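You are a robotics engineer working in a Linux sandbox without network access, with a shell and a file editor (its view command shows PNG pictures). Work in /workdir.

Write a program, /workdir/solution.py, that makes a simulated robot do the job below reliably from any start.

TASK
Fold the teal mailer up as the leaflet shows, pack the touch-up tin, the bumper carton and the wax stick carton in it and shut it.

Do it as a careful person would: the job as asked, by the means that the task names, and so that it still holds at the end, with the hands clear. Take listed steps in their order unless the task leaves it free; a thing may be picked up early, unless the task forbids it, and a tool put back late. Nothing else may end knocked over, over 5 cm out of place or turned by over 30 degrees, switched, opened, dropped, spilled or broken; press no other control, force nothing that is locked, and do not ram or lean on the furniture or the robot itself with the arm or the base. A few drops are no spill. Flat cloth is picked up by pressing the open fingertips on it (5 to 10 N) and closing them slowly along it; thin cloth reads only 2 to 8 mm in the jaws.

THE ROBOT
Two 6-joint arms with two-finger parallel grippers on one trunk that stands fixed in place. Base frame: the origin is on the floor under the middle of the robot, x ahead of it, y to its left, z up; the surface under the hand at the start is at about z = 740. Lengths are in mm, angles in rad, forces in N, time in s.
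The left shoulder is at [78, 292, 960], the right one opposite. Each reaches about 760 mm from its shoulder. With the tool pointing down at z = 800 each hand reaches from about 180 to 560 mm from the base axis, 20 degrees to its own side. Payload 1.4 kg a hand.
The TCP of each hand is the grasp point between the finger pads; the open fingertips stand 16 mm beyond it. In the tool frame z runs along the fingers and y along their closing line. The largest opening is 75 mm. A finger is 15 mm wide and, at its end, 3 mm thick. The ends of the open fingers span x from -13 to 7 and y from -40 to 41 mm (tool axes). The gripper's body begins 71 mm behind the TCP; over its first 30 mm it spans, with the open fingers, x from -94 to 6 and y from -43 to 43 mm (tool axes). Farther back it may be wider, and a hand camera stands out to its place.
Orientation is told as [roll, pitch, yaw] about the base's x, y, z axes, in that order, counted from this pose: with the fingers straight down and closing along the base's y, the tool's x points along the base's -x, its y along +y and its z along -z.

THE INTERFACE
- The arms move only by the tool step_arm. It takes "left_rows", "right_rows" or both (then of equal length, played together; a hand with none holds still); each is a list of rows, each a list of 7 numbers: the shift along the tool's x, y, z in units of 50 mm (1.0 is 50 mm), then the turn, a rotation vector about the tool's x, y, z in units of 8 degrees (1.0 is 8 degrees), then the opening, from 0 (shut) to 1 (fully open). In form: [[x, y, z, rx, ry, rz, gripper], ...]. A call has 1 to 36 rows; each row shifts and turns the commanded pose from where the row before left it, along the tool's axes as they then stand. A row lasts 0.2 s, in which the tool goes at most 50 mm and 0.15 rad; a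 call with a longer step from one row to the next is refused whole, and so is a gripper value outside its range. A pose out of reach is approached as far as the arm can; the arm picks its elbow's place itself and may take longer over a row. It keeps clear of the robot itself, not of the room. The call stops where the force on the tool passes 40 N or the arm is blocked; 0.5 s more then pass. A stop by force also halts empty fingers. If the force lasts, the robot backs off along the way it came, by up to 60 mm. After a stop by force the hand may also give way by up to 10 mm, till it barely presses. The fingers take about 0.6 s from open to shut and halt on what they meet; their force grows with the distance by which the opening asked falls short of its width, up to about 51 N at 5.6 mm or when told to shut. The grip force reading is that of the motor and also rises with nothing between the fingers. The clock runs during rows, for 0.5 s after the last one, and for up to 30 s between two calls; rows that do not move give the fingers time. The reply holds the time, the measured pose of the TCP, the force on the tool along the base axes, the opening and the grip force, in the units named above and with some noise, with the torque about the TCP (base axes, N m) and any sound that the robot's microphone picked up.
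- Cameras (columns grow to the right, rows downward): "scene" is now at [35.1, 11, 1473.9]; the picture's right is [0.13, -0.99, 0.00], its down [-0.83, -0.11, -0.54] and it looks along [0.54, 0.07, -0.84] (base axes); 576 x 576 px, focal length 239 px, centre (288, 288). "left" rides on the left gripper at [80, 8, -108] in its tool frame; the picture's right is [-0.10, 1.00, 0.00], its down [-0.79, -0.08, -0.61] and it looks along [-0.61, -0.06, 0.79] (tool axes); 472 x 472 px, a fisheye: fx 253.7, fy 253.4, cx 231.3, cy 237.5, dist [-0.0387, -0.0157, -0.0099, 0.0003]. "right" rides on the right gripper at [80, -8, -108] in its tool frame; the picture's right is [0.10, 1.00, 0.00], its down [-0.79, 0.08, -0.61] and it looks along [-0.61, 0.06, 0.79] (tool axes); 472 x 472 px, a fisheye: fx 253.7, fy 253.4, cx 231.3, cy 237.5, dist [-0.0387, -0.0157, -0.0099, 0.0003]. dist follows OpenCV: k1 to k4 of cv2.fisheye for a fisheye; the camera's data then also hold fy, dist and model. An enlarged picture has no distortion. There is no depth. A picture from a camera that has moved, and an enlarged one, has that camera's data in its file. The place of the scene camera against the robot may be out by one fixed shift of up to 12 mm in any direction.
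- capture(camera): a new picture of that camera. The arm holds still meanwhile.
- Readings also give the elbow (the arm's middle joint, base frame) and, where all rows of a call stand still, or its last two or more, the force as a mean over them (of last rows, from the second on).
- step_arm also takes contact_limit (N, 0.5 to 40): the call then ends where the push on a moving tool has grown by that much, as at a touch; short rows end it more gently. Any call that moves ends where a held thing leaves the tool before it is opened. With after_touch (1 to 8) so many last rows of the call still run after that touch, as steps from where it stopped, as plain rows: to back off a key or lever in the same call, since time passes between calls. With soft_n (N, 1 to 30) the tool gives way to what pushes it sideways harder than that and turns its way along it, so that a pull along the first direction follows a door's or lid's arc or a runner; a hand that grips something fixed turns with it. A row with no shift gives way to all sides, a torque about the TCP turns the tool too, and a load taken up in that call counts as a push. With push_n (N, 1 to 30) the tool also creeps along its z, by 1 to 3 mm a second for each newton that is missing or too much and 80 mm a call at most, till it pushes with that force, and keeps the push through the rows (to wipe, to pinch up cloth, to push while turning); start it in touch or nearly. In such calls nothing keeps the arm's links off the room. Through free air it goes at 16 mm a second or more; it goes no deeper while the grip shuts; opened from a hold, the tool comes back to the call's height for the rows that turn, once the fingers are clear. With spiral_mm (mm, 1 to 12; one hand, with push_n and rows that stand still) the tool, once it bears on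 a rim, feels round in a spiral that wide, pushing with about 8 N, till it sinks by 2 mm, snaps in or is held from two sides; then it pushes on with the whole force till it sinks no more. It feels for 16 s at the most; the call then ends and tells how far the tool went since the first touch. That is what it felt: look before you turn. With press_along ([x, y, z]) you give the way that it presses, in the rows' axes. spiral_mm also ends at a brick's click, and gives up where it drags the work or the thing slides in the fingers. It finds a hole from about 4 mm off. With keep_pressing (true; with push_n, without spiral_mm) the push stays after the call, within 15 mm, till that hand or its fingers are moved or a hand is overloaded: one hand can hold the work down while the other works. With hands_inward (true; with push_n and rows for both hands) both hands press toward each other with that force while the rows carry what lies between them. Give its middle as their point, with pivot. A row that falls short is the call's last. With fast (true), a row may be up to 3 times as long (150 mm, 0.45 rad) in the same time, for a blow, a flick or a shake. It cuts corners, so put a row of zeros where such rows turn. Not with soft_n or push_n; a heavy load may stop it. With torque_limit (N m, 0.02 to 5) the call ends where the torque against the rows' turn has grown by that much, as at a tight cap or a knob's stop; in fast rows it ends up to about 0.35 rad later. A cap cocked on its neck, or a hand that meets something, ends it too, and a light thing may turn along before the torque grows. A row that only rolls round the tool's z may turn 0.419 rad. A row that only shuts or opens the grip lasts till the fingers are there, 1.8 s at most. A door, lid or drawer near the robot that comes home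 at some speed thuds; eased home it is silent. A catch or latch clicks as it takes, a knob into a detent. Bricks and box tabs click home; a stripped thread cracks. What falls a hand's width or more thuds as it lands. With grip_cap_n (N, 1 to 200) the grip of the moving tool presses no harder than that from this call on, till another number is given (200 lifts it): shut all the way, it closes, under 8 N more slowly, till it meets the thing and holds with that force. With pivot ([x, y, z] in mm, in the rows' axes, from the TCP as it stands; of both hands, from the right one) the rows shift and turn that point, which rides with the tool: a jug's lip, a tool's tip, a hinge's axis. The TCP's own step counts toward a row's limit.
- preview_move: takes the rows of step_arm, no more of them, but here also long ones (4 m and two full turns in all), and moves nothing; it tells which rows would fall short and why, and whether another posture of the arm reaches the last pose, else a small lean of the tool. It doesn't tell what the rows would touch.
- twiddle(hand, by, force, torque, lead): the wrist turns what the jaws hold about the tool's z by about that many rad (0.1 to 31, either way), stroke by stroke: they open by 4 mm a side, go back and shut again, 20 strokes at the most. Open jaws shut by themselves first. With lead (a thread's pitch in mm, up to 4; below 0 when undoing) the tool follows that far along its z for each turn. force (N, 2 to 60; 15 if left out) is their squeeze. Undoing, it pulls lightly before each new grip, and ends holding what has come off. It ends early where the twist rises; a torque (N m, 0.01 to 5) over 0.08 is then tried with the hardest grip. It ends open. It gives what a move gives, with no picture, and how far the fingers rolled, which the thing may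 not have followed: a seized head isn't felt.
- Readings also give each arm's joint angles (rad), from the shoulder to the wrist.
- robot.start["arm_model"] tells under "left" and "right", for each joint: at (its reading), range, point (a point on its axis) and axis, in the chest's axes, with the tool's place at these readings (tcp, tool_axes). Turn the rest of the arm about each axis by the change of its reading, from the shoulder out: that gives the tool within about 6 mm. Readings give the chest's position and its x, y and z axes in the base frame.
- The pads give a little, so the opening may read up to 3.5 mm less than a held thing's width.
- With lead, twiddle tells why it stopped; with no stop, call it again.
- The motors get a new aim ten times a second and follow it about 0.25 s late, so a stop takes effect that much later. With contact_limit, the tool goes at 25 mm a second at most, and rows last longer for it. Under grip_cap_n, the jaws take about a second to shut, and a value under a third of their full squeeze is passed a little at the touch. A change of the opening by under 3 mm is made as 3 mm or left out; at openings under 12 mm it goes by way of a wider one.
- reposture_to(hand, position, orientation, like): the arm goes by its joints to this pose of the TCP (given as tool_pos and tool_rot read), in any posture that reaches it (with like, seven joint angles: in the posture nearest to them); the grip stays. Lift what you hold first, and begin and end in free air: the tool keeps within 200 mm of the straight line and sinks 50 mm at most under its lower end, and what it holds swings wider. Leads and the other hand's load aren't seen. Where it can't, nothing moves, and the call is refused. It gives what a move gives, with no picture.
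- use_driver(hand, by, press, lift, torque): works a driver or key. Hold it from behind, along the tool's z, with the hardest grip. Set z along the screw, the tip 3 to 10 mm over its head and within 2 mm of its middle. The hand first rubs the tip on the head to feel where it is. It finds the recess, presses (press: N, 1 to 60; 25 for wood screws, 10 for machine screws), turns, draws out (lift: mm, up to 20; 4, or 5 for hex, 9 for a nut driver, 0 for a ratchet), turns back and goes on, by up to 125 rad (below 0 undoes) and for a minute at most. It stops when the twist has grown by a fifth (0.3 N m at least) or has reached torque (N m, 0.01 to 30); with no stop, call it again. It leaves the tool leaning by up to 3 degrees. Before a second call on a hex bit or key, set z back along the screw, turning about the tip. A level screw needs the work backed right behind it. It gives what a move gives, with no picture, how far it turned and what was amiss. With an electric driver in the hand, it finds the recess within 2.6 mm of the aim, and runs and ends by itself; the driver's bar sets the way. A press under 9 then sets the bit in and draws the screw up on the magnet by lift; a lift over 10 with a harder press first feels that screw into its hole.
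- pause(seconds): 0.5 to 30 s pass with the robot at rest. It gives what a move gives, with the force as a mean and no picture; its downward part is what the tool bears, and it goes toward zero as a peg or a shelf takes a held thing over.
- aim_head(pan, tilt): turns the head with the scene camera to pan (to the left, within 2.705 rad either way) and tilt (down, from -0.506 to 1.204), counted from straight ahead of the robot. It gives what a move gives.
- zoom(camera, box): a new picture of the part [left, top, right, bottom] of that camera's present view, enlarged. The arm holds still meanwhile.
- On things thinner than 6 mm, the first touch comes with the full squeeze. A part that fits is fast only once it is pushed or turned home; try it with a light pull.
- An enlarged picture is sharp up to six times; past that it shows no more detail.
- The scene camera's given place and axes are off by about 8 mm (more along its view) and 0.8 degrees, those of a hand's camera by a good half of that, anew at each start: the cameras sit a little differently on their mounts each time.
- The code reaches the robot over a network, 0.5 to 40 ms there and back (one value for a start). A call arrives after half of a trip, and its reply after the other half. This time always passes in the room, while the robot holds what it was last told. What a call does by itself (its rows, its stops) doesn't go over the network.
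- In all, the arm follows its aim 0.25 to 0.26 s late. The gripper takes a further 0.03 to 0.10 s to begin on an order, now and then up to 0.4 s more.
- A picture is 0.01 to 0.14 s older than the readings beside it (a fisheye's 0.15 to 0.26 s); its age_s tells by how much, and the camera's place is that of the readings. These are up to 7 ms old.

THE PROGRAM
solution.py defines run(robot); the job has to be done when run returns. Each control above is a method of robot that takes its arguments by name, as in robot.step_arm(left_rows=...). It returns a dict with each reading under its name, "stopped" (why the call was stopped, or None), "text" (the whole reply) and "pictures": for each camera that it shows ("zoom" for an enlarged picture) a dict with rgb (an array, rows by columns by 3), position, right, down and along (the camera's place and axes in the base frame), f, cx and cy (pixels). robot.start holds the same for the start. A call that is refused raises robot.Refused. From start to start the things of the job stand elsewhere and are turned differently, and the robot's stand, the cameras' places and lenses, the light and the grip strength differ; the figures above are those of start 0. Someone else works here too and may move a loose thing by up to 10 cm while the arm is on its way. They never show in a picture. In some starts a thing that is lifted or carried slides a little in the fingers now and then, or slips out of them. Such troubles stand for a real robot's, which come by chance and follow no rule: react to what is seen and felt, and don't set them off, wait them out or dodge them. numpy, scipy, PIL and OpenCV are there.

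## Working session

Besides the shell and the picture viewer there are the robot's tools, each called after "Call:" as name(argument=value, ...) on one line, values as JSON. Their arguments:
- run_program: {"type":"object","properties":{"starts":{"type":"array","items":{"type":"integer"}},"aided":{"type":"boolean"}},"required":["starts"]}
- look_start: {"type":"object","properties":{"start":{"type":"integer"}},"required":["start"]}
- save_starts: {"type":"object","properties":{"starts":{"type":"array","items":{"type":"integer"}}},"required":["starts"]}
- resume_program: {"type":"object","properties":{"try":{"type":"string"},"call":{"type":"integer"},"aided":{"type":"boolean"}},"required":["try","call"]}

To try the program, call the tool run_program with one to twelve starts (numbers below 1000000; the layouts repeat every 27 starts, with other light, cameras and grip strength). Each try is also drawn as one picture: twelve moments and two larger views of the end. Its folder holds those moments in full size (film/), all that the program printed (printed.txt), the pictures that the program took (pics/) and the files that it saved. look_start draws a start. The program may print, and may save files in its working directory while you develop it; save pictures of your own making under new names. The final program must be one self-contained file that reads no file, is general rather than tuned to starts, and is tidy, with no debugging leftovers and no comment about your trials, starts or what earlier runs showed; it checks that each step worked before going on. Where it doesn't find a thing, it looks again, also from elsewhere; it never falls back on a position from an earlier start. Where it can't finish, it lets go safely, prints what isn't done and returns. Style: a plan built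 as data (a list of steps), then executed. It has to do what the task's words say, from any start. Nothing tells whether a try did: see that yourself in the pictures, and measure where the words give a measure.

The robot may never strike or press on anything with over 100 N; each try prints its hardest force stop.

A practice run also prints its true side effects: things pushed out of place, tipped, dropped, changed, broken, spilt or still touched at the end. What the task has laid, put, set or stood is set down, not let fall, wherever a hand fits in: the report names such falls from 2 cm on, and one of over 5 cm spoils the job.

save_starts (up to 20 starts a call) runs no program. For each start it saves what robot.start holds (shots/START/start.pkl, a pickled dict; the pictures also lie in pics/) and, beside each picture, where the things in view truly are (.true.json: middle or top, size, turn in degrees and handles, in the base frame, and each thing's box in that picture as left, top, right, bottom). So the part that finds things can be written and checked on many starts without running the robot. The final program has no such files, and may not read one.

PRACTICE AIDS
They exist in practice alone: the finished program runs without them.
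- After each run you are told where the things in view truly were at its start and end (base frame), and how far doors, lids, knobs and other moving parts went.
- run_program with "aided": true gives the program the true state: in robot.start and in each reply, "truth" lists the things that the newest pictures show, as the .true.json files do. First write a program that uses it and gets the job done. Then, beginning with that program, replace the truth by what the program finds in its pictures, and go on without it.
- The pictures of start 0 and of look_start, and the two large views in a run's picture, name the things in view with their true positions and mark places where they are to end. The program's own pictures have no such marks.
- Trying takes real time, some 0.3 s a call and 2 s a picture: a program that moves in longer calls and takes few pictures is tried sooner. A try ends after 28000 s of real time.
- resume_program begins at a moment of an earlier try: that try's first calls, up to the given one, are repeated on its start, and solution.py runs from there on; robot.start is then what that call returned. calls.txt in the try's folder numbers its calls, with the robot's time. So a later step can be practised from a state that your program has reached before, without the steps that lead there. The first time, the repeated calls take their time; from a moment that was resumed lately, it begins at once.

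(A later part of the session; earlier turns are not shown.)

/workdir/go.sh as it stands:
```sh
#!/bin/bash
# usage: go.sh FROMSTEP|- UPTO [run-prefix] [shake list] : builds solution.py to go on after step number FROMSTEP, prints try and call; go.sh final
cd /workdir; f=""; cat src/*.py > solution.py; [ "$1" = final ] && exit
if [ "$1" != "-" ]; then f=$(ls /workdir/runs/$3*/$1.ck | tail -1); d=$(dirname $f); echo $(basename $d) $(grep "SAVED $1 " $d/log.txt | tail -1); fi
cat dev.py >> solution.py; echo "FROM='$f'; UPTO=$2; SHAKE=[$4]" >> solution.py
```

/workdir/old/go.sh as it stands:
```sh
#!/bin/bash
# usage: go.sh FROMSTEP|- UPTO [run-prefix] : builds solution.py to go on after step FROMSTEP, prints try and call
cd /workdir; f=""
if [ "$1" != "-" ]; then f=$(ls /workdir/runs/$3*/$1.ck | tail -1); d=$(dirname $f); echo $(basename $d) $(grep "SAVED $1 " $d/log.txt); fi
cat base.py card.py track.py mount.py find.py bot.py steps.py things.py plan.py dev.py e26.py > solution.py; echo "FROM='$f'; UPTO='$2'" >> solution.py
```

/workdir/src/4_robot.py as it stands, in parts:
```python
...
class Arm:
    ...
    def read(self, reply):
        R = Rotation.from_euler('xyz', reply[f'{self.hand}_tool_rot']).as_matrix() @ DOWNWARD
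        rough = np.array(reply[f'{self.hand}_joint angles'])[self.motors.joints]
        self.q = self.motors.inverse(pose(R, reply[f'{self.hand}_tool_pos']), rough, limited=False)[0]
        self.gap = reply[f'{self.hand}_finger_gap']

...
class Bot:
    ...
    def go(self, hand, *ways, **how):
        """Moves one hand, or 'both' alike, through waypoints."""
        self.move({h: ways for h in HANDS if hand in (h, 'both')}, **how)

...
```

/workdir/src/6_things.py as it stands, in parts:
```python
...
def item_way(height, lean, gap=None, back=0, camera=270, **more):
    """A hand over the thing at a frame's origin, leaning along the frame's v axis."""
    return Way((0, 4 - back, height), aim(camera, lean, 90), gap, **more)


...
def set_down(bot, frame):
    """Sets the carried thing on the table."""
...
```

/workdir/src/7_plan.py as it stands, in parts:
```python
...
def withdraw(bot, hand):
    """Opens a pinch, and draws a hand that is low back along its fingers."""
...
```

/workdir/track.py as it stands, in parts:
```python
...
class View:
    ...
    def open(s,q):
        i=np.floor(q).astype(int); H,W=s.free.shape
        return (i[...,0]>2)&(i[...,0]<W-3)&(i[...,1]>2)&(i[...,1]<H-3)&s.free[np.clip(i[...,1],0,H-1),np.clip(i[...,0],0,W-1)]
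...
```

```bash
cd /workdir && cat src/6_things.py
```

```text
# ---- Looking over the table ----

def survey(bot, attempt):
    """Looks over the table from the head; each further attempt holds the arms elsewhere and turns the head."""
    bot.go('both', (ASIDE, Way((330, 300, 330), aim(270, 45, 90)))[attempt % 2], frame=DESK, settle=3)
    if attempt:
        bot.take(bot.robot.aim_head(pan=(0, -.3, .3)[attempt % 3], tilt=1))
    return bot.head_view(vec(450, 0, TABLE), 220 if attempt else 190)


def loose_creases(bot):
    """The creases that no latched side wall holds fast."""
    fast = ['front', 'back'] * bool(bot.latched)
    fast += [f'{hand} {name}' for hand in bot.latched for name in ('outer', 'top', 'inner', 'front ear', 'back ear')]
    return [name for name in CREASES if name not in fast]


def locate_mailer(bot, disturbed):
    """Finds the mailer from the head and then from both hands; gives the head's view."""
    for attempt in range(3):
        head = survey(bot, attempt)
        rough = search(head, bot.angles, bot.mailer, 200)
        if rough is None:
            continue
        bot.place(bot.mailer if bot.mailer is not None and close(bot.mailer, rough, 30, 8) else rough)
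        x, y = np.clip(bot.mailer[0, 3] - 70, 260, 380), bot.mailer[1, 3]
        bot.move({hand: [Way((max(200 - SIDE[hand] * y, 140), x, 180), aim(320, 8, 140), OPEN)] for hand in HANDS},
                 frame=DESK, settle=3)
        views = {hand: bot.view(hand) for hand in HANDS}
        loose = dict.fromkeys(loose_creases(bot) if disturbed else (), 6)
        bot.angles = rescan([head, *views.values()], bot.mailer, bot.angles, list(loose))
        if all([bot.observe(hand, view, loose, start=search(view, bot.angles, bot.mailer, 80, 15))
                for hand, view in views.items()]):
            for hand in HANDS:
                bot.observe(hand, bot.view(hand))
            bot.align_head(head)
            return head
    raise Trouble('the mailer is not to be seen')


def locate(bot, disturbed=False):
    """Finds the mailer, the leaflet and the things, wherever they are."""
    view = locate_mailer(bot, disturbed)
    if bot.near_limit is None:
        reach = apply(bot.mailer, OUTLINE)[:, 0]
        bot.near_limit, bot.far_limit = reach.min(), max(find_leaflet(view) or 0, reach.max() + 10)
    bot.items, bot.packed = {}, set()
    if len(bot.latched) == 2:
        look_into_box(bot)
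    for attempt in range(1, 4):
        missing = SIZES.keys() - bot.packed - bot.items.keys()
        bot.items.update({name: X for name in missing if (X := find_item(view, name)) is not None})
        if missing <= bot.items.keys():
            break
        view = survey(bot, attempt)


# ---- Sliding the blank ----

SHOULDER = {hand: vec(60, -300 * SIDE[hand]) for hand in HANDS}
SIDE_SPOTS = [(u, v) for u in (200, 220) for v in (-25, 0, 25)]
FLAT_SPOTS = ([(u, v) for u in (40, 85, 130, 160, 200, 225) for v in (-30, 0, 30)] + [(120, 185), (125, 90), (125, -85)] +
              [(u, v) for u in (30, 70) for v in (-95, 90, 150, 200, 260)])
WELL_ON_CARD = cv2.erode(AREAS.max(0), np.ones((17, 17))) > 0


def lies_flat(bot):
    return bot.angles['back'] < 8 and bot.angles['front'] < 8


def route(bot, goal):
    """The poses through which the blank slides to a goal without touching the leaflet."""
    start = bot.mailer
    count = math.ceil(max(norm(goal[:2, 3] - start[:2, 3]) / 20, abs(wrap(yaw_of(goal) - yaw_of(start))) / 5, 2))
    poses = [blend(start, goal, t) for t in np.linspace(0, 1, count + 1)]
    for X in poses[1:-1] if lies_flat(bot) else ():
        X[0, 3] -= max(apply(X, OUTLINE)[:, 0].max() - bot.far_limit + 10, 0)
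    return poses


def drag_spots(bot, poses):
    """Two points of the card on which the hands can bear all along the way, even if they slip; None if there are none."""
    spots = np.array([(u * side, v, 0) for side in (1, -1) for u, v in (FLAT_SPOTS if lies_flat(bot) else SIDE_SPOTS)])
    tracks = np.array([apply(X, spots) for X in poses])
    slipped = spots + .3 * (tracks[-1] - tracks[0]) @ poses[-1][:3, :3]
    usable = WELL_ON_CARD[cell(slipped)] & (tracks[..., 0] > np.clip(bot.near_limit + 10, 270, 315)).all(0)
    cost = {}
    for hand in HANDS:
        reach = norm(tracks[..., :2] - SHOULDER[hand], axis=2)
        cost[hand] = np.where(usable & ((reach > 230) & (reach < 460)).all(0),
                              norm(tracks[..., :2] - (370, -150 * SIDE[hand]), axis=2).max(0), np.inf)
    apart = (tracks[:, :, None, 1] - tracks[:, None, :, 1]).min(0) > 260
    total = np.where(apart, cost['left'][:, None] + cost['right'], np.inf)
    return dict(zip(HANDS, spots[list(np.unravel_index(total.argmin(), total.shape))])) if total.min() < np.inf else None


def drag(bot, poses, spots):
    """Two fingertips bear on the card and slide it through some poses."""
    def point(hand, X):
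        return apply(inv(DESK) @ X, spots[hand]) * mirror(hand)

    def way(hand, X, height, force=(0, 0, 0), step=25):
        return Way(point(hand, X) + (0, 0, height), aim(315), 0, force, step=step)

    def pull(hand, X, Y):
        shift = point(hand, Y) - point(hand, X)
        return 2.5 * shift / max(norm(shift), 2) + press

    def move(path, settle=2):
        bot.move({hand: path(hand) for hand in HANDS}, frame=DESK, settle=settle)

    press, end = vec(0, 0, -6), poses[-1]
    move(lambda h: [way(h, bot.mailer, 70), way(h, bot.mailer, 35)])
    for hand in HANDS:
        bot.look(hand)
    move(lambda h: [way(h, bot.mailer, 8, step=10), way(h, bot.mailer, 2, press, 3)], settle=1)
    move(lambda h: [way(h, Y, 2, pull(h, X, Y), 8) for X, Y in itertools.pairwise(poses)])
    forces = {hand: pull(hand, *poses[-2:]) for hand in HANDS}
    for _ in range(4):
        lag = {hand: -bot.miss(hand, DESK) * (1, 1, 0) for hand in HANDS}
        if max(map(norm, lag.values())) < 3.5:
            break
        forces = {hand: np.clip(forces[hand] + .15 * lag[hand], -6, 6) for hand in HANDS}
        move(lambda h: [way(h, end, 2, forces[h])])
    move(lambda h: [way(h, end, 2, press), way(h, end, 3), way(h, end, 12), way(h, end, 70)])
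    bot.mailer, view = end, bot.view('left')
    travel = np.mean([norm(point(hand, end) - point(hand, poses[0])) for hand in HANDS])
    bot.observe('left', view, moved=3 + travel / 8, start=search(view, bot.angles, end, 80, 15))
    bot.look('right')


def slide_to(bot, goal):
    """Brings the blank to a place, in short hauls."""
    bot.site = goal
    for haul in range(16):
        if close(bot.mailer, goal, 7 + haul / 2, 2 + haul / 4):
            return
        poses = route(bot, goal)[:7]
        while (spots := drag_spots(bot, poses)) is None:
            if len(poses) < 3:
                raise Trouble('the hands find no hold on the card')
            poses.pop()
        drag(bot, poses, spots)
    raise Trouble('the card does not follow the fingers')


# ---- Moving the tin and the cartons ----

WORK_ZONE = np.array([(x, y * side) for side in (1, -1) for x, y in ((150, 385), (440, 385), (560, 215), (640, 110))])
Grasp = namedtuple('Grasp', 'hand name frame lean')
PACK_LEAN = 31


def intrusion(point, zones):
    """How far a thing at this point comes into the room round any of the zones."""
    hulls = [cv2.convexHull(zone[:, :2].astype(np.float32)) for zone in zones]
    return max([cv2.pointPolygonTest(hull, (float(point[0]), float(point[1])), True) + 60 for hull in hulls] + [0])


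def hand_for(bot, name):
    return 'left' if bot.items[name][1, 3] > (-60 if name == 'tin' else 60) else 'right'


def bearing(hand, point):
    return math.atan2(*(point[:2] - SHOULDER[hand])[::-1]) / DEG


def facing(point, azimuth):
    """A frame on the table whose v axis has this azimuth."""
    return flat(*point[:2], azimuth - 90)


def item_way(height, lean, gap=None, back=0, camera=270, **more):
    """A hand over the thing at a frame's origin, leaning along the frame's v axis."""
    return Way((0, 4 - back, height), aim(camera, lean, 90), gap, **more)


def fits(bot, hand, frame, lean, height=5, camera=270):
    """Whether a hand can come down at a frame, clear of the robot and of the standing mailer."""
    for z in (height, 75):
        corners = bot.arms[hand].parts_at(item_way(z, lean, back=z / 4, camera=camera), frame)
        if corners is None or not lies_flat(bot) and (
                np.abs(apply(inv(bot.mailer), corners) - (0, 20, 150)) < (175, 100, 180)).all(1).any():
            return False
    return True


def grasp_for(bot, name, leans=(30, 15, 0, 42, -15)):
    """A way to take a thing by its width, or None."""
    hand, X = hand_for(bot, name), bot.items[name]
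    radial = bearing(hand, X[:2, 3])
    turns = (0, 25, -25, 50, -50) if name == 'tin' else sorted(wrap(yaw_of(X) - radial + vec(0, 180)), key=abs)
    grasps = (Grasp(hand, name, facing(X[:2, 3], radial + t), lean) for lean in leans for t in turns if abs(t) < 105)
    return next((grasp for grasp in grasps if fits(bot, hand, grasp.frame, grasp.lean)), None)


def glance(bot, hand, name, frame, way):
    """Looks at a thing from over the place where it was last seen; false if it has moved from there."""
    bot.go(hand, way, frame=frame, settle=3)
    before, found = bot.items[name], find_item(bot.view(hand), name, bot.items[name])
    if found is None:
        raise Trouble(f'the {name} is gone from its place')
    bot.items[name] = found
    return norm(found[:2, 3] - before[:2, 3]) < 35


def check_grip(bot):
    hand, name, _, _ = bot.carried
    if not 12 < bot.arms[hand].gap < SIZES[name][1] + 6:
        bot.carried = None
        raise Trouble(f'the {name} is not in the fingers')


def pick(bot, grasp):
    """Takes a thing and lifts it a little; false if it does not lie as the grasp supposes."""
    hand, name, frame, lean = grasp
    bot.go(hand, item_way(130, lean, OPEN, 50), frame=frame, settle=0)
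    for height in (75, 38):
        stayed = glance(bot, hand, name, frame, item_way(height, lean, OPEN, height / 4))
        twist = 0 if name == 'tin' else (yaw_of(bot.items[name]) - yaw_of(frame)) % 180 - 90
        if not stayed or abs(twist) > 20:
            return False
        frame = flat(*bot.items[name][:2, 3], yaw_of(frame) + twist)
    bot.go(hand, item_way(30, lean, min(SIZES[name][1] + 26, OPEN), step=10), item_way(5, lean, step=8),
           frame=frame, settle=2, trim=1)
    bot.go(hand, item_way(5, lean, 0), frame=frame, settle=7, grip_cap_n=25)
    bot.carried = grasp._replace(frame=frame)
    bot.go(hand, item_way(45, lean, step=10), frame=frame, settle=2)
    check_grip(bot)
    return True


def set_down(bot, frame):
    """Sets the carried thing on the table."""
    hand, name, _, lean = bot.carried
    bot.go(hand, item_way(45, lean, step=18), frame=frame, settle=0)
    check_grip(bot)
    bot.go(hand, item_way(4, lean, step=6), frame=frame, settle=2)
    bot.go(hand, item_way(4, lean, min(SIZES[name][1] + 20, OPEN)), frame=frame, settle=3, grip_cap_n=200)
    bot.carried, bot.items[name] = None, frame @ pose(turn('z', 90))
    bot.go(hand, item_way(40, lean, back=10, step=12), frame=frame, settle=0)


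def free_spot(bot, hand, name, zones, lean, towed=False):
    """The nearest place on the table that is out of the way and within reach."""
    start, others = bot.items[name][:2, 3], [X[:2, 3] for other, X in bot.items.items() if other != name]
    zones = zones + [apply(bot.mailer, OUTLINE)]

    def cost(spot):
        room = min([norm(start + (spot - start) * t - other) * (1 if t == 1 else 1.4 if towed else 9)
                    for other in others for t in sweep(0, 1, 4)], default=999)
        stretch = max(norm(spot - SHOULDER[hand]) - (460 if towed else 520), 0)
        return norm(spot - start) + 20 * intrusion(spot, zones) + 40 * max(110 - room, 0) + (25 if towed else 3) * stretch

    spots = [vec(x, -SIDE[hand] * y) for x in range(370, int(min(bot.far_limit - 65, 600)), 20) for y in range(260, 461, 20)]
    for spot in sorted(spots, key=cost):
        if fits(bot, hand, frame := facing(spot, bearing(hand, spot)), lean):
            return frame
    raise Trouble(f'there is no free place for the {name}')


def rub(bot, hand, top, start, end, ways):
    """A fingertip comes down on a thing of height `top` and slides it from one frame to another.

    `ways` gives the hand's waypoint at the start and at the end, for a height and further options.
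    """
    first, last = ways
    shift = end[:3, 3] - start[:3, 3]
    pull = 2 * shift / max(norm(shift), 1) + (0, 0, -6)
    bot.go(hand, first(top + 15), first(top + 5, step=5), first(top, force=(0, 0, -6), step=2), frame=start, settle=2)
    bot.go(hand, first(top, force=pull @ start[:3, :3] * mirror(hand)), frame=start, settle=0)
    bot.go(hand, last(top, force=pull @ end[:3, :3] * mirror(hand), step=10), last(top + 1), last(top + 25), frame=end)


def tow(bot, hand, name, zones):
    """Draws a thing that is too far off for a grasp nearer, under a fingertip. The camera stands aside to clear the table."""
    def leaning(angle):
        return lambda height, back=4, **more: item_way(height, angle, 0, back, camera=0, **more)

    top, azimuth = SIZES[name][2], bearing(hand, bot.items[name][:2, 3])
    frame, spot = facing(bot.items[name][:2, 3], azimuth), free_spot(bot, hand, name, zones, 30, towed=True)
    far = leaning(next((a for a in (30, 40, 48) if fits(bot, hand, frame, a, top, camera=0)), 55))
    bot.go(hand, far(130, 80), frame=frame, settle=0)
    for height in (75, 45):
        glance(bot, hand, name, frame, far(height, height / 4))
        frame = facing(bot.items[name][:2, 3], azimuth)
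    rub(bot, hand, top, frame, spot, (far, leaning(30)))
    bot.items[name] = spot @ inv(frame) @ bot.items[name]
    return spot


def put_aside(bot, name, zones):
    """Moves a thing to a free place outside the zones."""
    hand, grasp = hand_for(bot, name), grasp_for(bot, name)
    if grasp is None:
        spot, lean = tow(bot, hand, name, zones), 30
    else:
        spot, lean = free_spot(bot, hand, name, zones, grasp.lean), grasp.lean
        if not pick(bot, grasp):
            return
        set_down(bot, spot)
    glance(bot, hand, name, spot, item_way(75, lean, OPEN, 19))
    bot.go(hand, item_way(130, lean, back=50), frame=spot, settle=0)


def clear(bot, zones, fetch=False):
    """Moves whatever lies in the zones out of them and, with `fetch`, brings near what is out of reach."""
    for moves in range(9):
        depth = {name: intrusion(X[:2, 3], zones) for name, X in bot.items.items()}
        names = [name for name in depth if depth[name] > 15 or fetch and grasp_for(bot, name) is None]
        if not names:
            return locate(bot) if moves else None
        name = max(names, key=depth.get)
        bot.go(OTHER[hand_for(bot, name)], ASIDE, frame=DESK, settle=0)
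        put_aside(bot, name, zones + [WORK_ZONE])
    raise Trouble(f'the {name} stays in the way')


def square_up(bot):
    """Lays the flat blank square to the robot, between the table's edge and the leaflet, and clears the room round it."""
    goal = flat(max(min(np.clip(bot.near_limit + 28, 305, 328), bot.far_limit - 322), 285), 0, -90)
    clear(bot, [apply(X, OUTLINE) for X in route(bot, goal)[1:]])
    slide_to(bot, goal)
    clear(bot, [WORK_ZONE], fetch=True)


def make_space(bot):
    """Slides the blank away from the robot, now that its lid is off the table."""
    slide_to(bot, flat(np.clip(bot.far_limit - 215, 392, 400), 0, -90))


# ---- Packing ----

BERTHS = {'tin': (-51, 12), 'wax stick carton': (63, 12), 'bumper carton': (12, 0)}  # u in the box, and the hand's roll


def look_into_box(bot):
    """Notes which things lie in the box, and gives the points of them that show."""
    view = bot.head_view(apply(bot.mailer, (0, 0, 40)), 60)
    bot.align_head(view)
    found = {name: points for name in SIZES if (points := find_in_box(view, bot.mailer, name)) is not None}
    if bot.angles['lid'] < 15:
        bot.packed = set(found)
    return found


def put_in(bot, name):
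    """Sets a thing down on the floor of the box; the hand rolls away from the nearer side wall."""
    for _ in range(5):
        if name not in bot.items:
            raise Trouble(f'the {name} is not to be seen')
        grasp = grasp_for(bot, name, (PACK_LEAN,))
        if grasp is None:
            put_aside(bot, name, [])
        elif pick(bot, grasp):
            break
    else:
        raise Trouble(f'the {name} cannot be taken')
    hand, width = grasp.hand, SIZES[name][1]
    u, roll = BERTHS[name][0] * SIDE[hand], BERTHS[name][1]
    level = aim(270, PACK_LEAN, 90)
    R, (c, s) = turn('y', -np.sign(u) * roll) @ level, cos_sin(roll)

    def way(height, gap=None, step=25):
        return Way((u - np.sign(u) * height * s / c, 7, 6 + width / 2 * s + height), R, gap, step=step)

    bot.go(hand, Way((215, -20, 45), level, step=18), settle=0)
    check_grip(bot)
    bot.go(hand, Way((190, -20, 100), level), Way((.7 * u, 0, 100), R, step=18), settle=3)
    check_grip(bot)
    bot.look(hand)
    bot.go(hand, way(80), way(28, step=10), trim=1)
    bot.go(hand, way(0, step=6), settle=2)
    bot.go(hand, way(0, width + 9), settle=3, grip_cap_n=200)
    bot.carried = None
    del bot.items[name]
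    bot.go(hand, way(30, step=10), way(90), READY, settle=2)


def pack(bot, name):
    """Puts a thing into the box and sees that it leaves room along the side walls for the lid's wings."""
    if name not in bot.packed:
        put_in(bot, name)
    for _ in range(3):
        points = look_into_box(bot).get(name)
        if points is None:
            raise Trouble(f'the {name} is not in the box')
        excess = max(points[:, 0].max() - 84, 0) + min(points[:, 0].min() + 84, 0)
        if abs(excess) < 4:
            return
        hand, (u, v) = 'right' if excess > 0 else 'left', points.mean(0)
        start, end = (bot.mailer @ pose(p=(x, v, 0)) for x in (u, u - excess - 4 * np.sign(excess)))

        def way(height, **more):
            return Way((0, 0, height), turn('y', -12) @ aim(270, PACK_LEAN, 90), 0, **more)

        bot.go(hand, way(110), frame=start)
        rub(bot, hand, SIZES[name][2] + 2 * HALF_CARD, start, end, (way, way))
        bot.go(hand, way(110), frame=end)
        bot.go(hand, READY)
```

```bash
cd /workdir && cat src/7_plan.py
```

```text
# ---- The plan ----

Step = namedtuple('Step', 'stage name hold work done')


def bent(least, *creases):
    return lambda bot: all(bot.angles[name] >= least for name in creases)


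def pressed(wall):
    """A wall that has been pressed hard enough stands nearly upright, and the table has bent its ears back."""
    return lambda bot: bot.angles[wall] >= 60 and bot.angles[f'right {wall} ear'] < -30


def edge_up(hand, panel, least):
    return lambda bot: edge_height(bot, hand, panel) >= least


def at_site(bot):
    return close(bot.mailer, bot.site, 25, 8)


def either(*checks):
    return lambda bot: any(check(bot) for check in checks)


def side_steps(hand, hold):
    stage = f'{hand} side'
    return [Step(stage, f'lift the {hand} side off the table', hold, (lift_edge, hand, 'inner', 14, 55, 24),
                 edge_up(hand, 'inner', 13)),
            Step(stage, f'roll the {hand} side wall and latch it', hold, (roll_side, hand), lambda bot: hand in bot.latched)]


ON_WING = Anchor('left', (105, 186), aim(270, 15, 90), 50)
ON_BASE = Anchor('left', (60, 0), aim(0, 27, 134), 0)
ON_FRONT = Anchor('left', (10, -72), aim(0, 24, 158), 0, force=20, approach=110)
ON_SIDE = Anchor('left', (210, 0), aim(270), 50)
ON_SIDE_HARD = Anchor('left', (174, 2), aim(0, 35, 180), 44, force=26, approach=110)
BETWEEN_WALLS = {hand: Anchor(hand, (50, 0), aim(0, 26, 180), 30, spread=OPEN) for hand in HANDS}
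IN_BOX = {hand: Anchor(hand, (u, -18), aim(0, 17, 172), 0, approach=110) for hand, u in (('left', 55), ('right', 60))}
ON_TUCK = {hand: LidHold(hand) for hand in HANDS}
LIFT_LEFT, ROLL_LEFT = side_steps('left', IN_BOX['right'])

PLAN = [
    Step('blank', 'find the mailer and the things', None, (locate,), lambda bot: bot.near_limit is not None),
    Step('blank', 'lay the blank square', None, (square_up,), lambda bot: bot.site is not None and at_site(bot)),
    Step('blank', 'lift a wing off the table', ON_WING, (lift_edge, 'right', 'wing', 20, 50), edge_up('right', 'wing', 19)),
    Step('blank', 'raise the back wall', ON_BASE, (raise_back, 'right'), bent(35, 'back')),
    Step('walls', 'slide the blank forward', None, (make_space,), at_site),
    Step('walls', 'raise the front wall', ON_FRONT, (raise_front, 'right'), bent(15, 'front')),
    Step('walls', 'crease the back wall', ON_SIDE, (crease_back, 'right'), pressed('back')),
    Step('walls', 'lean the lid back', ON_SIDE, (push_wing, 'right', 25, {'back': 72, 'wing': 20}),
         lambda bot: bot.angles['back'] < 88),
    Step('walls', 'crease the front wall', ON_SIDE_HARD, (crease_front, 'right'), pressed('front')),
    *[Step('left side', f'fold the {hand} {ear} in', BETWEEN_WALLS[OTHER[hand]], (fold_flap, hand, ear),
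           bent(70, f'{hand} {ear}')) for hand in ('right', 'left') for ear in ('back ear', 'front ear')],
    LIFT_LEFT,
    Step('left side', 'stand the back wall upright', IN_BOX['right'], (straighten, 'left', 'back', 89), bent(82, 'back')),
    Step('left side', 'stand the front wall upright', IN_BOX['right'], (straighten, 'left', 'front', 90), bent(82, 'front')),
    ROLL_LEFT,
    Step('right side', 'push the right wing out of the way', IN_BOX['left'],
         (push_wing, 'right', 45, {'wing': -32, 'lid': -6}), lambda bot: bot.angles['right wing'] < 15),
    *side_steps('right', IN_BOX['left']),
    Step('packing', 'find the things', None, (locate,), lambda bot: len(bot.items) + len(bot.packed) == len(SIZES)),
    *[Step('packing', f'pack the {name}', None, (pack, name), lambda bot, name=name: name in bot.packed) for name in BERTHS],
    *[Step('lid', f'fold the {hand} wing in', ON_TUCK[OTHER[hand]], (fold_flap, hand, 'wing'), bent(75, f'{hand} wing'))
      for hand in HANDS],
    Step('lid', 'bend the tuck flap', ON_TUCK['left'], (bend_tuck, 'left'), bent(30, 'tuck')),
    Step('lid', 'shut the lid', ON_TUCK['left'], (shut_lid, 'right'), bent(86, 'lid')),
]
TRIES = 4


def change_hold(bot, hold):
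    """Ends the present hold, brings both hands to their sides of the mailer and takes the new hold."""
    if bot.hold:
        bot.go(OTHER[bot.hold.hand], READY, settle=0)
        bot.hold.release(bot)
    if bot.site is not None and at_site(bot):
        bot.go('both', READY, settle=0)
    bot.hold = hold
    if hold:
        hold.take(bot)


def perform(bot, step):
    if step.hold is not bot.hold or step.hold is None:
        change_hold(bot, step.hold)
    work, *arguments = step.work
    work(bot, *arguments)
    if not step.done(bot):
        raise Trouble('it does not look right')


def withdraw(bot, hand):
    """Opens a pinch, and draws a hand that is low back along its fingers."""
    arm = bot.arms[hand]
    tip = inv(DESK) @ arm.now @ pose(p=TIP)
    at, R = tip[:3, 3] * mirror(hand), mirror(hand)[:, None] * tip[:3, :3] * (1, SIDE[hand], 1)
    if arm.opening == 0 and arm.gap > .5 and not (bot.carried and bot.carried.hand == hand):
        bot.go(hand, Way(at, R, min(arm.gap + 16, OPEN)), frame=DESK, settle=3, grip_cap_n=200)
    if at[2] < 260:
        bot.go(hand, Way(at - 40 * R[:, 2], R, step=8), Way(at - 110 * R[:, 2], R, step=15), frame=DESK)


def let_go(bot):
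    """Frees both hands, the holding one last, and sets what is carried back where it came from."""
    holder, bot.hold = bot.hold and bot.hold.hand, None
    for hand in sorted(HANDS, key=lambda h: h == holder):
        with contextlib.suppress(Trouble, bot.robot.Refused):
            withdraw(bot, hand)
    if bot.carried:
        with contextlib.suppress(Trouble, bot.robot.Refused):
            bot.go(bot.carried.hand, item_way(130, bot.carried.lean), frame=bot.carried.frame)
            set_down(bot, bot.carried.frame)
            withdraw(bot, hand)
    for hand in HANDS:
        with contextlib.suppress(Trouble, bot.robot.Refused):
            bot.go(hand, ASIDE, frame=DESK)


def recover(bot):
    """Lets go, looks at everything afresh and restores the room to work in."""
    let_go(bot)
    locate(bot, disturbed=bot.site is not None)
    if bot.site is not None and not bot.latched and not lies_flat(bot):
        clear(bot, [WORK_ZONE])
        if not at_site(bot) and all(edge_height(bot, hand, 'inner') < 30 for hand in HANDS):
            slide_to(bot, bot.site)


def execute(bot, plan):
    """Works through the plan and gives the steps that are left undone.

    After trouble it goes back to the beginning of that stage, and passes over the steps whose checks still hold.
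    """
    index, reached, failures, troubled = 0, -1, Counter(), False
    while index < len(plan):
        step = plan[index]
        try:
            if troubled:
                recover(bot)
                index, troubled = next(i for i, other in enumerate(plan) if other.stage == step.stage), False
                continue
            if index > reached or not step.done(bot):
                reached = max(reached, index)
                perform(bot, step)
            index += 1
        except (Trouble, bot.robot.Refused) as trouble:
            print(f'Trouble in the step "{step.name}": {trouble}.')
            failures[step.name] += 1
            troubled = True
            if failures[step.name] == TRIES:
                return plan[index:]
    return []


def run(robot):
    bot = Bot(robot)
    try:
        undone = execute(bot, PLAN)
    finally:
        let_go(bot)
    print('Not done: ' + '; '.join(step.name for step in undone) + '.' if undone else 'The mailer is packed and shut.')
```

```bash
cd /workdir && python3 - <<'E'
p='src/7_plan.py'; s=open(p).read()
s=s.replace("""    if bot.carried:
        with contextlib.suppress(Trouble, bot.robot.Refused):
            bot.go(bot.carried.hand, item_way(130, bot.carried.lean), frame=bot.carried.frame)
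            set_down(bot, bot.carried.frame)
            withdraw(bot, hand)
""","""    if bot.carried:
        hand, _, frame, lean = bot.carried
        with contextlib.suppress(Trouble, bot.robot.Refused):
            bot.go(hand, item_way(130, lean), frame=frame)
            set_down(bot, frame)
            withdraw(bot, hand)
""")
open(p,'w').write(s)
E
./go.sh - 99
```

```text
(no output)
```

Call:
run_program(starts=[7,1], aided=true)

```text
start 7: the program ran to its end; ended at 1340 s after 758 calls; force stops 0; side effects: none; picture: runs/095_start7/film.png
truly, at the start (base frame, mm): teal mailer middle [358.0, 160.0, 741.0], turned -87.0 degrees; touch-up tin middle [506.0, 486.0, 751.0], turned 120.0 degrees; teal mailer inside top [362.0, 161.0, 743.0], turned -87.0 degrees; bumper carton middle [511.0, -163.0, 750.0], turned -87.0 degrees; wax stick carton middle [586.0, -21.0, 749.0], turned -147.0 degrees; teal mailer left front ear middle [261.0, 280.0, 741.0], turned to -0.0 degrees (shut 90.0, open 0.0); teal mailer left outer wall middle [350.0, 298.0, 741.0], turned to -0.0 degrees (shut 90.0, open 0.0); teal mailer left wall top middle [348.0, 336.0, 741.0], turned to 0.0 degrees (shut 90.0, open 0.0); teal mailer left inner wall middle [345.0, 373.0, 741.0], turned to 0.0 degrees (shut 90.0, open 0.0); teal mailer front wall middle [268.0, 155.0, 741.0], turned to 0.0 degrees (shut 90.0, open 0.0); teal mailer left back ear middle [440.0, 291.0, 741.0], turned to 0.0 degrees (shut 90.0, open 0.0); teal mailer back wall middle [449.0, 166.0, 741.0], turned to -0.0 degrees (shut 90.0, open 0.0); teal mailer left lid wing middle [531.0, 289.0, 741.0], turned to 0.0 degrees (shut 90.0, open 0.0); teal mailer right front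 ear middle [276.0, 30.0, 741.0], turned to -0.0 degrees (shut 90.0, open 0.0); teal mailer right outer wall middle [366.0, 23.0, 741.0], turned to -0.0 degrees (shut 90.0, open 0.0); teal mailer lid middle [538.0, 171.0, 741.0], turned to -0.0 degrees (shut 90.0, open 0.0)
truly, at the end (base frame, mm): teal mailer middle [388.0, -8.0, 741.0], turned -93.0 degrees; touch-up tin middle [390.0, 45.0, 754.0], turned 94.0 degrees; teal mailer inside top [392.0, -9.0, 743.0], turned -93.0 degrees; bumper carton middle [389.0, -22.0, 753.0], turned 177.0 degrees; wax stick carton middle [378.0, -76.0, 752.0], turned 179.0 degrees; teal mailer left lid wing middle [389.0, 81.0, 821.0], turned to 95.4 degrees (shut 90.0, open 0.0); teal mailer left wall top middle [394.0, 92.0, 811.0], turned to 78.5 degrees (shut 90.0, open 0.0); teal mailer left outer wall middle [394.0, 95.0, 776.0], turned to 89.7 degrees (shut 90.0, open 0.0); teal mailer left inner wall middle [393.0, 88.0, 778.0], turned to 100.8 degrees (shut 90.0, open 0.0); teal mailer tuck flap middle [323.0, -5.0, 865.0], turned to 49.7 degrees (shut 90.0, open 0.0); teal mailer front wall middle [332.0, -5.0, 776.0], turned to 90.9 degrees (shut 90.0, open 0.0); teal mailer lid middle [398.0, -9.0, 842.0], turned to 54.2 degrees (shut 90.0, open 0.0); teal mailer back wall middle [444.0, -12.0, 776.0], turned to 91.1 degrees (shut 90.0, open 0.0); teal mailer right lid wing middle [379.0, -97.0, 821.0], turned to 96.0 degrees (shut 90.0, open 0.0); teal mailer right wall top middle [382.0, -108.0, 811.0], turned to 80.4 degrees (shut 90.0, open 0.0); teal mailer right inner wall middle [382.0, -105.0, 778.0], turned to 98.9 degrees (shut 90.0, open 0.0)
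truly, parts that move: teal mailer left front ear turns from 90 (shut) to 0 (open) degrees: -0 at the start, -78.3 to 158.2 on the way, 89.5 at the end; teal mailer left outer wall turns from 90 (shut) to 0 (open) degrees: -0 at the start, -3.3 to 90.4 on the way, 89.7 at the end; teal mailer left wall top turns from 90 (shut) to 0 (open) degrees: 0 at the start, -1 to 79.9 on the way, 78.5 at the end; teal mailer left inner wall turns from 90 (shut) to 0 (open) degrees: 0 at the start, 0 to 113.3 on the way, 100.8 at the end; teal mailer front wall turns from 90 (shut) to 0 (open) degrees: 0 at the start, 0 to 162.7 on the way, 90.9 at the end; teal mailer left back ear turns from 90 (shut) to 0 (open) degrees: 0 at the start, -78.8 to 149 on the way, 89.5 at the end; teal mailer back wall turns from 90 (shut) to 0 (open) degrees: -0 at the start, -0 to 162.5 on the way, 91.1 at the end; teal mailer left lid wing turns from 90 (shut) to 0 (open) degrees: 0 at the start, -0.1 to 166.5 on the way, 95.4 at the end
Trouble in the step "roll the left side wall and latch it": it does not look right.
Trouble in the step "roll the left side wall and latch it": it does not look right.
Trouble in the step "shut the lid": it does not look right.
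Trouble in the step "shut the lid": a hand was held up.
Trouble in the step "shut the lid": a hand was held up.
Trouble in the step "shut the lid": a hand was held up.

start 1: the program ran to its end; ended at 931 s after 536 calls; force stops 0; side effects: none; picture: runs/095_start1/film.png
truly, at the start (base frame, mm): teal mailer middle [461.0, 11.0, 741.0], turned -57.0 degrees; touch-up tin middle [534.0, 298.0, 751.0], turned -71.0 degrees; teal mailer inside top [464.0, 14.0, 743.0], turned -57.0 degrees; bumper carton middle [467.0, -381.0, 750.0], turned 167.0 degrees; wax stick carton middle [714.0, -113.0, 749.0], turned 85.0 degrees; teal mailer left inner wall middle [345.0, 190.0, 741.0], turned to 0.0 degrees (shut 90.0, open 0.0); teal mailer left wall top middle [365.0, 159.0, 741.0], turned to 0.0 degrees (shut 90.0, open 0.0); teal mailer left front ear middle [318.0, 67.0, 741.0], turned to -0.0 degrees (shut 90.0, open 0.0); teal mailer left outer wall middle [386.0, 127.0, 741.0], turned to -0.0 degrees (shut 90.0, open 0.0); teal mailer left back ear middle [468.0, 165.0, 741.0], turned to 0.0 degrees (shut 90.0, open 0.0); teal mailer front wall middle [385.0, -38.0, 741.0], turned to 0.0 degrees (shut 90.0, open 0.0); teal mailer back wall middle [537.0, 61.0, 741.0], turned to -0.0 degrees (shut 90.0, open 0.0); teal mailer left lid wing middle [548.0, 208.0, 741.0], turned to 0.0 degrees (shut 90.0, open 0.0); teal mailer lid middle [612.0, 110.0, 741.0], turned to -0.0 degrees (shut 90.0, open 0.0); teal mailer right front ear middle [454.0, -142.0, 741.0], turned to -0.0 degrees (shut 90.0, open 0.0); teal mailer right outer wall middle [536.0, -104.0, 741.0], turned to -0.0 degrees (shut 90.0, open 0.0)
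truly, at the end (base frame, mm): teal mailer middle [396.0, -3.0, 741.0], turned -95.0 degrees; touch-up tin middle [405.0, 50.0, 754.0], turned -76.0 degrees; teal mailer inside top [400.0, -3.0, 743.0], turned -95.0 degrees; bumper carton middle [489.0, -417.0, 750.0], turned 165.0 degrees; wax stick carton middle [714.0, -113.0, 749.0], turned 85.0 degrees; teal mailer right lid wing middle [440.0, -125.0, 865.0], turned to 1.5 degrees (shut 90.0, open 0.0); teal mailer right wall top middle [387.0, -103.0, 811.0], turned to 80.2 degrees (shut 90.0, open 0.0); teal mailer right front ear middle [356.0, -100.0, 774.0], turned to 89.5 degrees (shut 90.0, open 0.0); teal mailer right outer wall middle [387.0, -106.0, 776.0], turned to 89.7 degrees (shut 90.0, open 0.0); teal mailer left wall top middle [405.0, 97.0, 811.0], turned to 80.0 degrees (shut 90.0, open 0.0); teal mailer right inner wall middle [387.0, -99.0, 778.0], turned to 99.1 degrees (shut 90.0, open 0.0); teal mailer left lid wing middle [462.0, 109.0, 865.0], turned to 1.0 degrees (shut 90.0, open 0.0); teal mailer left outer wall middle [405.0, 100.0, 776.0], turned to 89.7 degrees (shut 90.0, open 0.0); teal mailer left inner wall middle [405.0, 93.0, 778.0], turned to 99.3 degrees (shut 90.0, open 0.0)
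truly, parts that move: teal mailer left inner wall turns from 90 (shut) to 0 (open) degrees: 0 at the start, 0 to 111.6 on the way, 99.3 at the end; teal mailer left wall top turns from 90 (shut) to 0 (open) degrees: 0 at the start, -0.8 to 98.6 on the way, 80 at the end; teal mailer left front ear turns from 90 (shut) to 0 (open) degrees: -0 at the start, -77.9 to 159.4 on the way, 89.5 at the end; teal mailer left outer wall turns from 90 (shut) to 0 (open) degrees: -0 at the start, -3.9 to 90.4 on the way, 89.7 at the end; teal mailer left back ear turns from 90 (shut) to 0 (open) degrees: 0 at the start, -77.9 to 155.4 on the way, 89.5 at the end; teal mailer front wall turns from 90 (shut) to 0 (open) degrees: 0 at the start, 0 to 162.5 on the way, 90.6 at the end; teal mailer back wall turns from 90 (shut) to 0 (open) degrees: -0 at the start, -0 to 162.2 on the way, 89.9 at the end; teal mailer left lid wing turns from 90 (shut) to 0 (open) degrees: 0 at the start, -0.1 to 2.9 on the way, 1 at the end
Trouble in the step "lay the blank square": the wax stick carton is gone from its place.
Trouble in the step "pack the wax stick carton": the wax stick carton is gone from its place.
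Trouble in the step "pack the wax stick carton": the wax stick carton is gone from its place.
Trouble in the step "pack the wax stick carton": the wax stick carton is gone from its place.
Trouble in the step "pack the wax stick carton": the wax stick carton is gone from its place.
```

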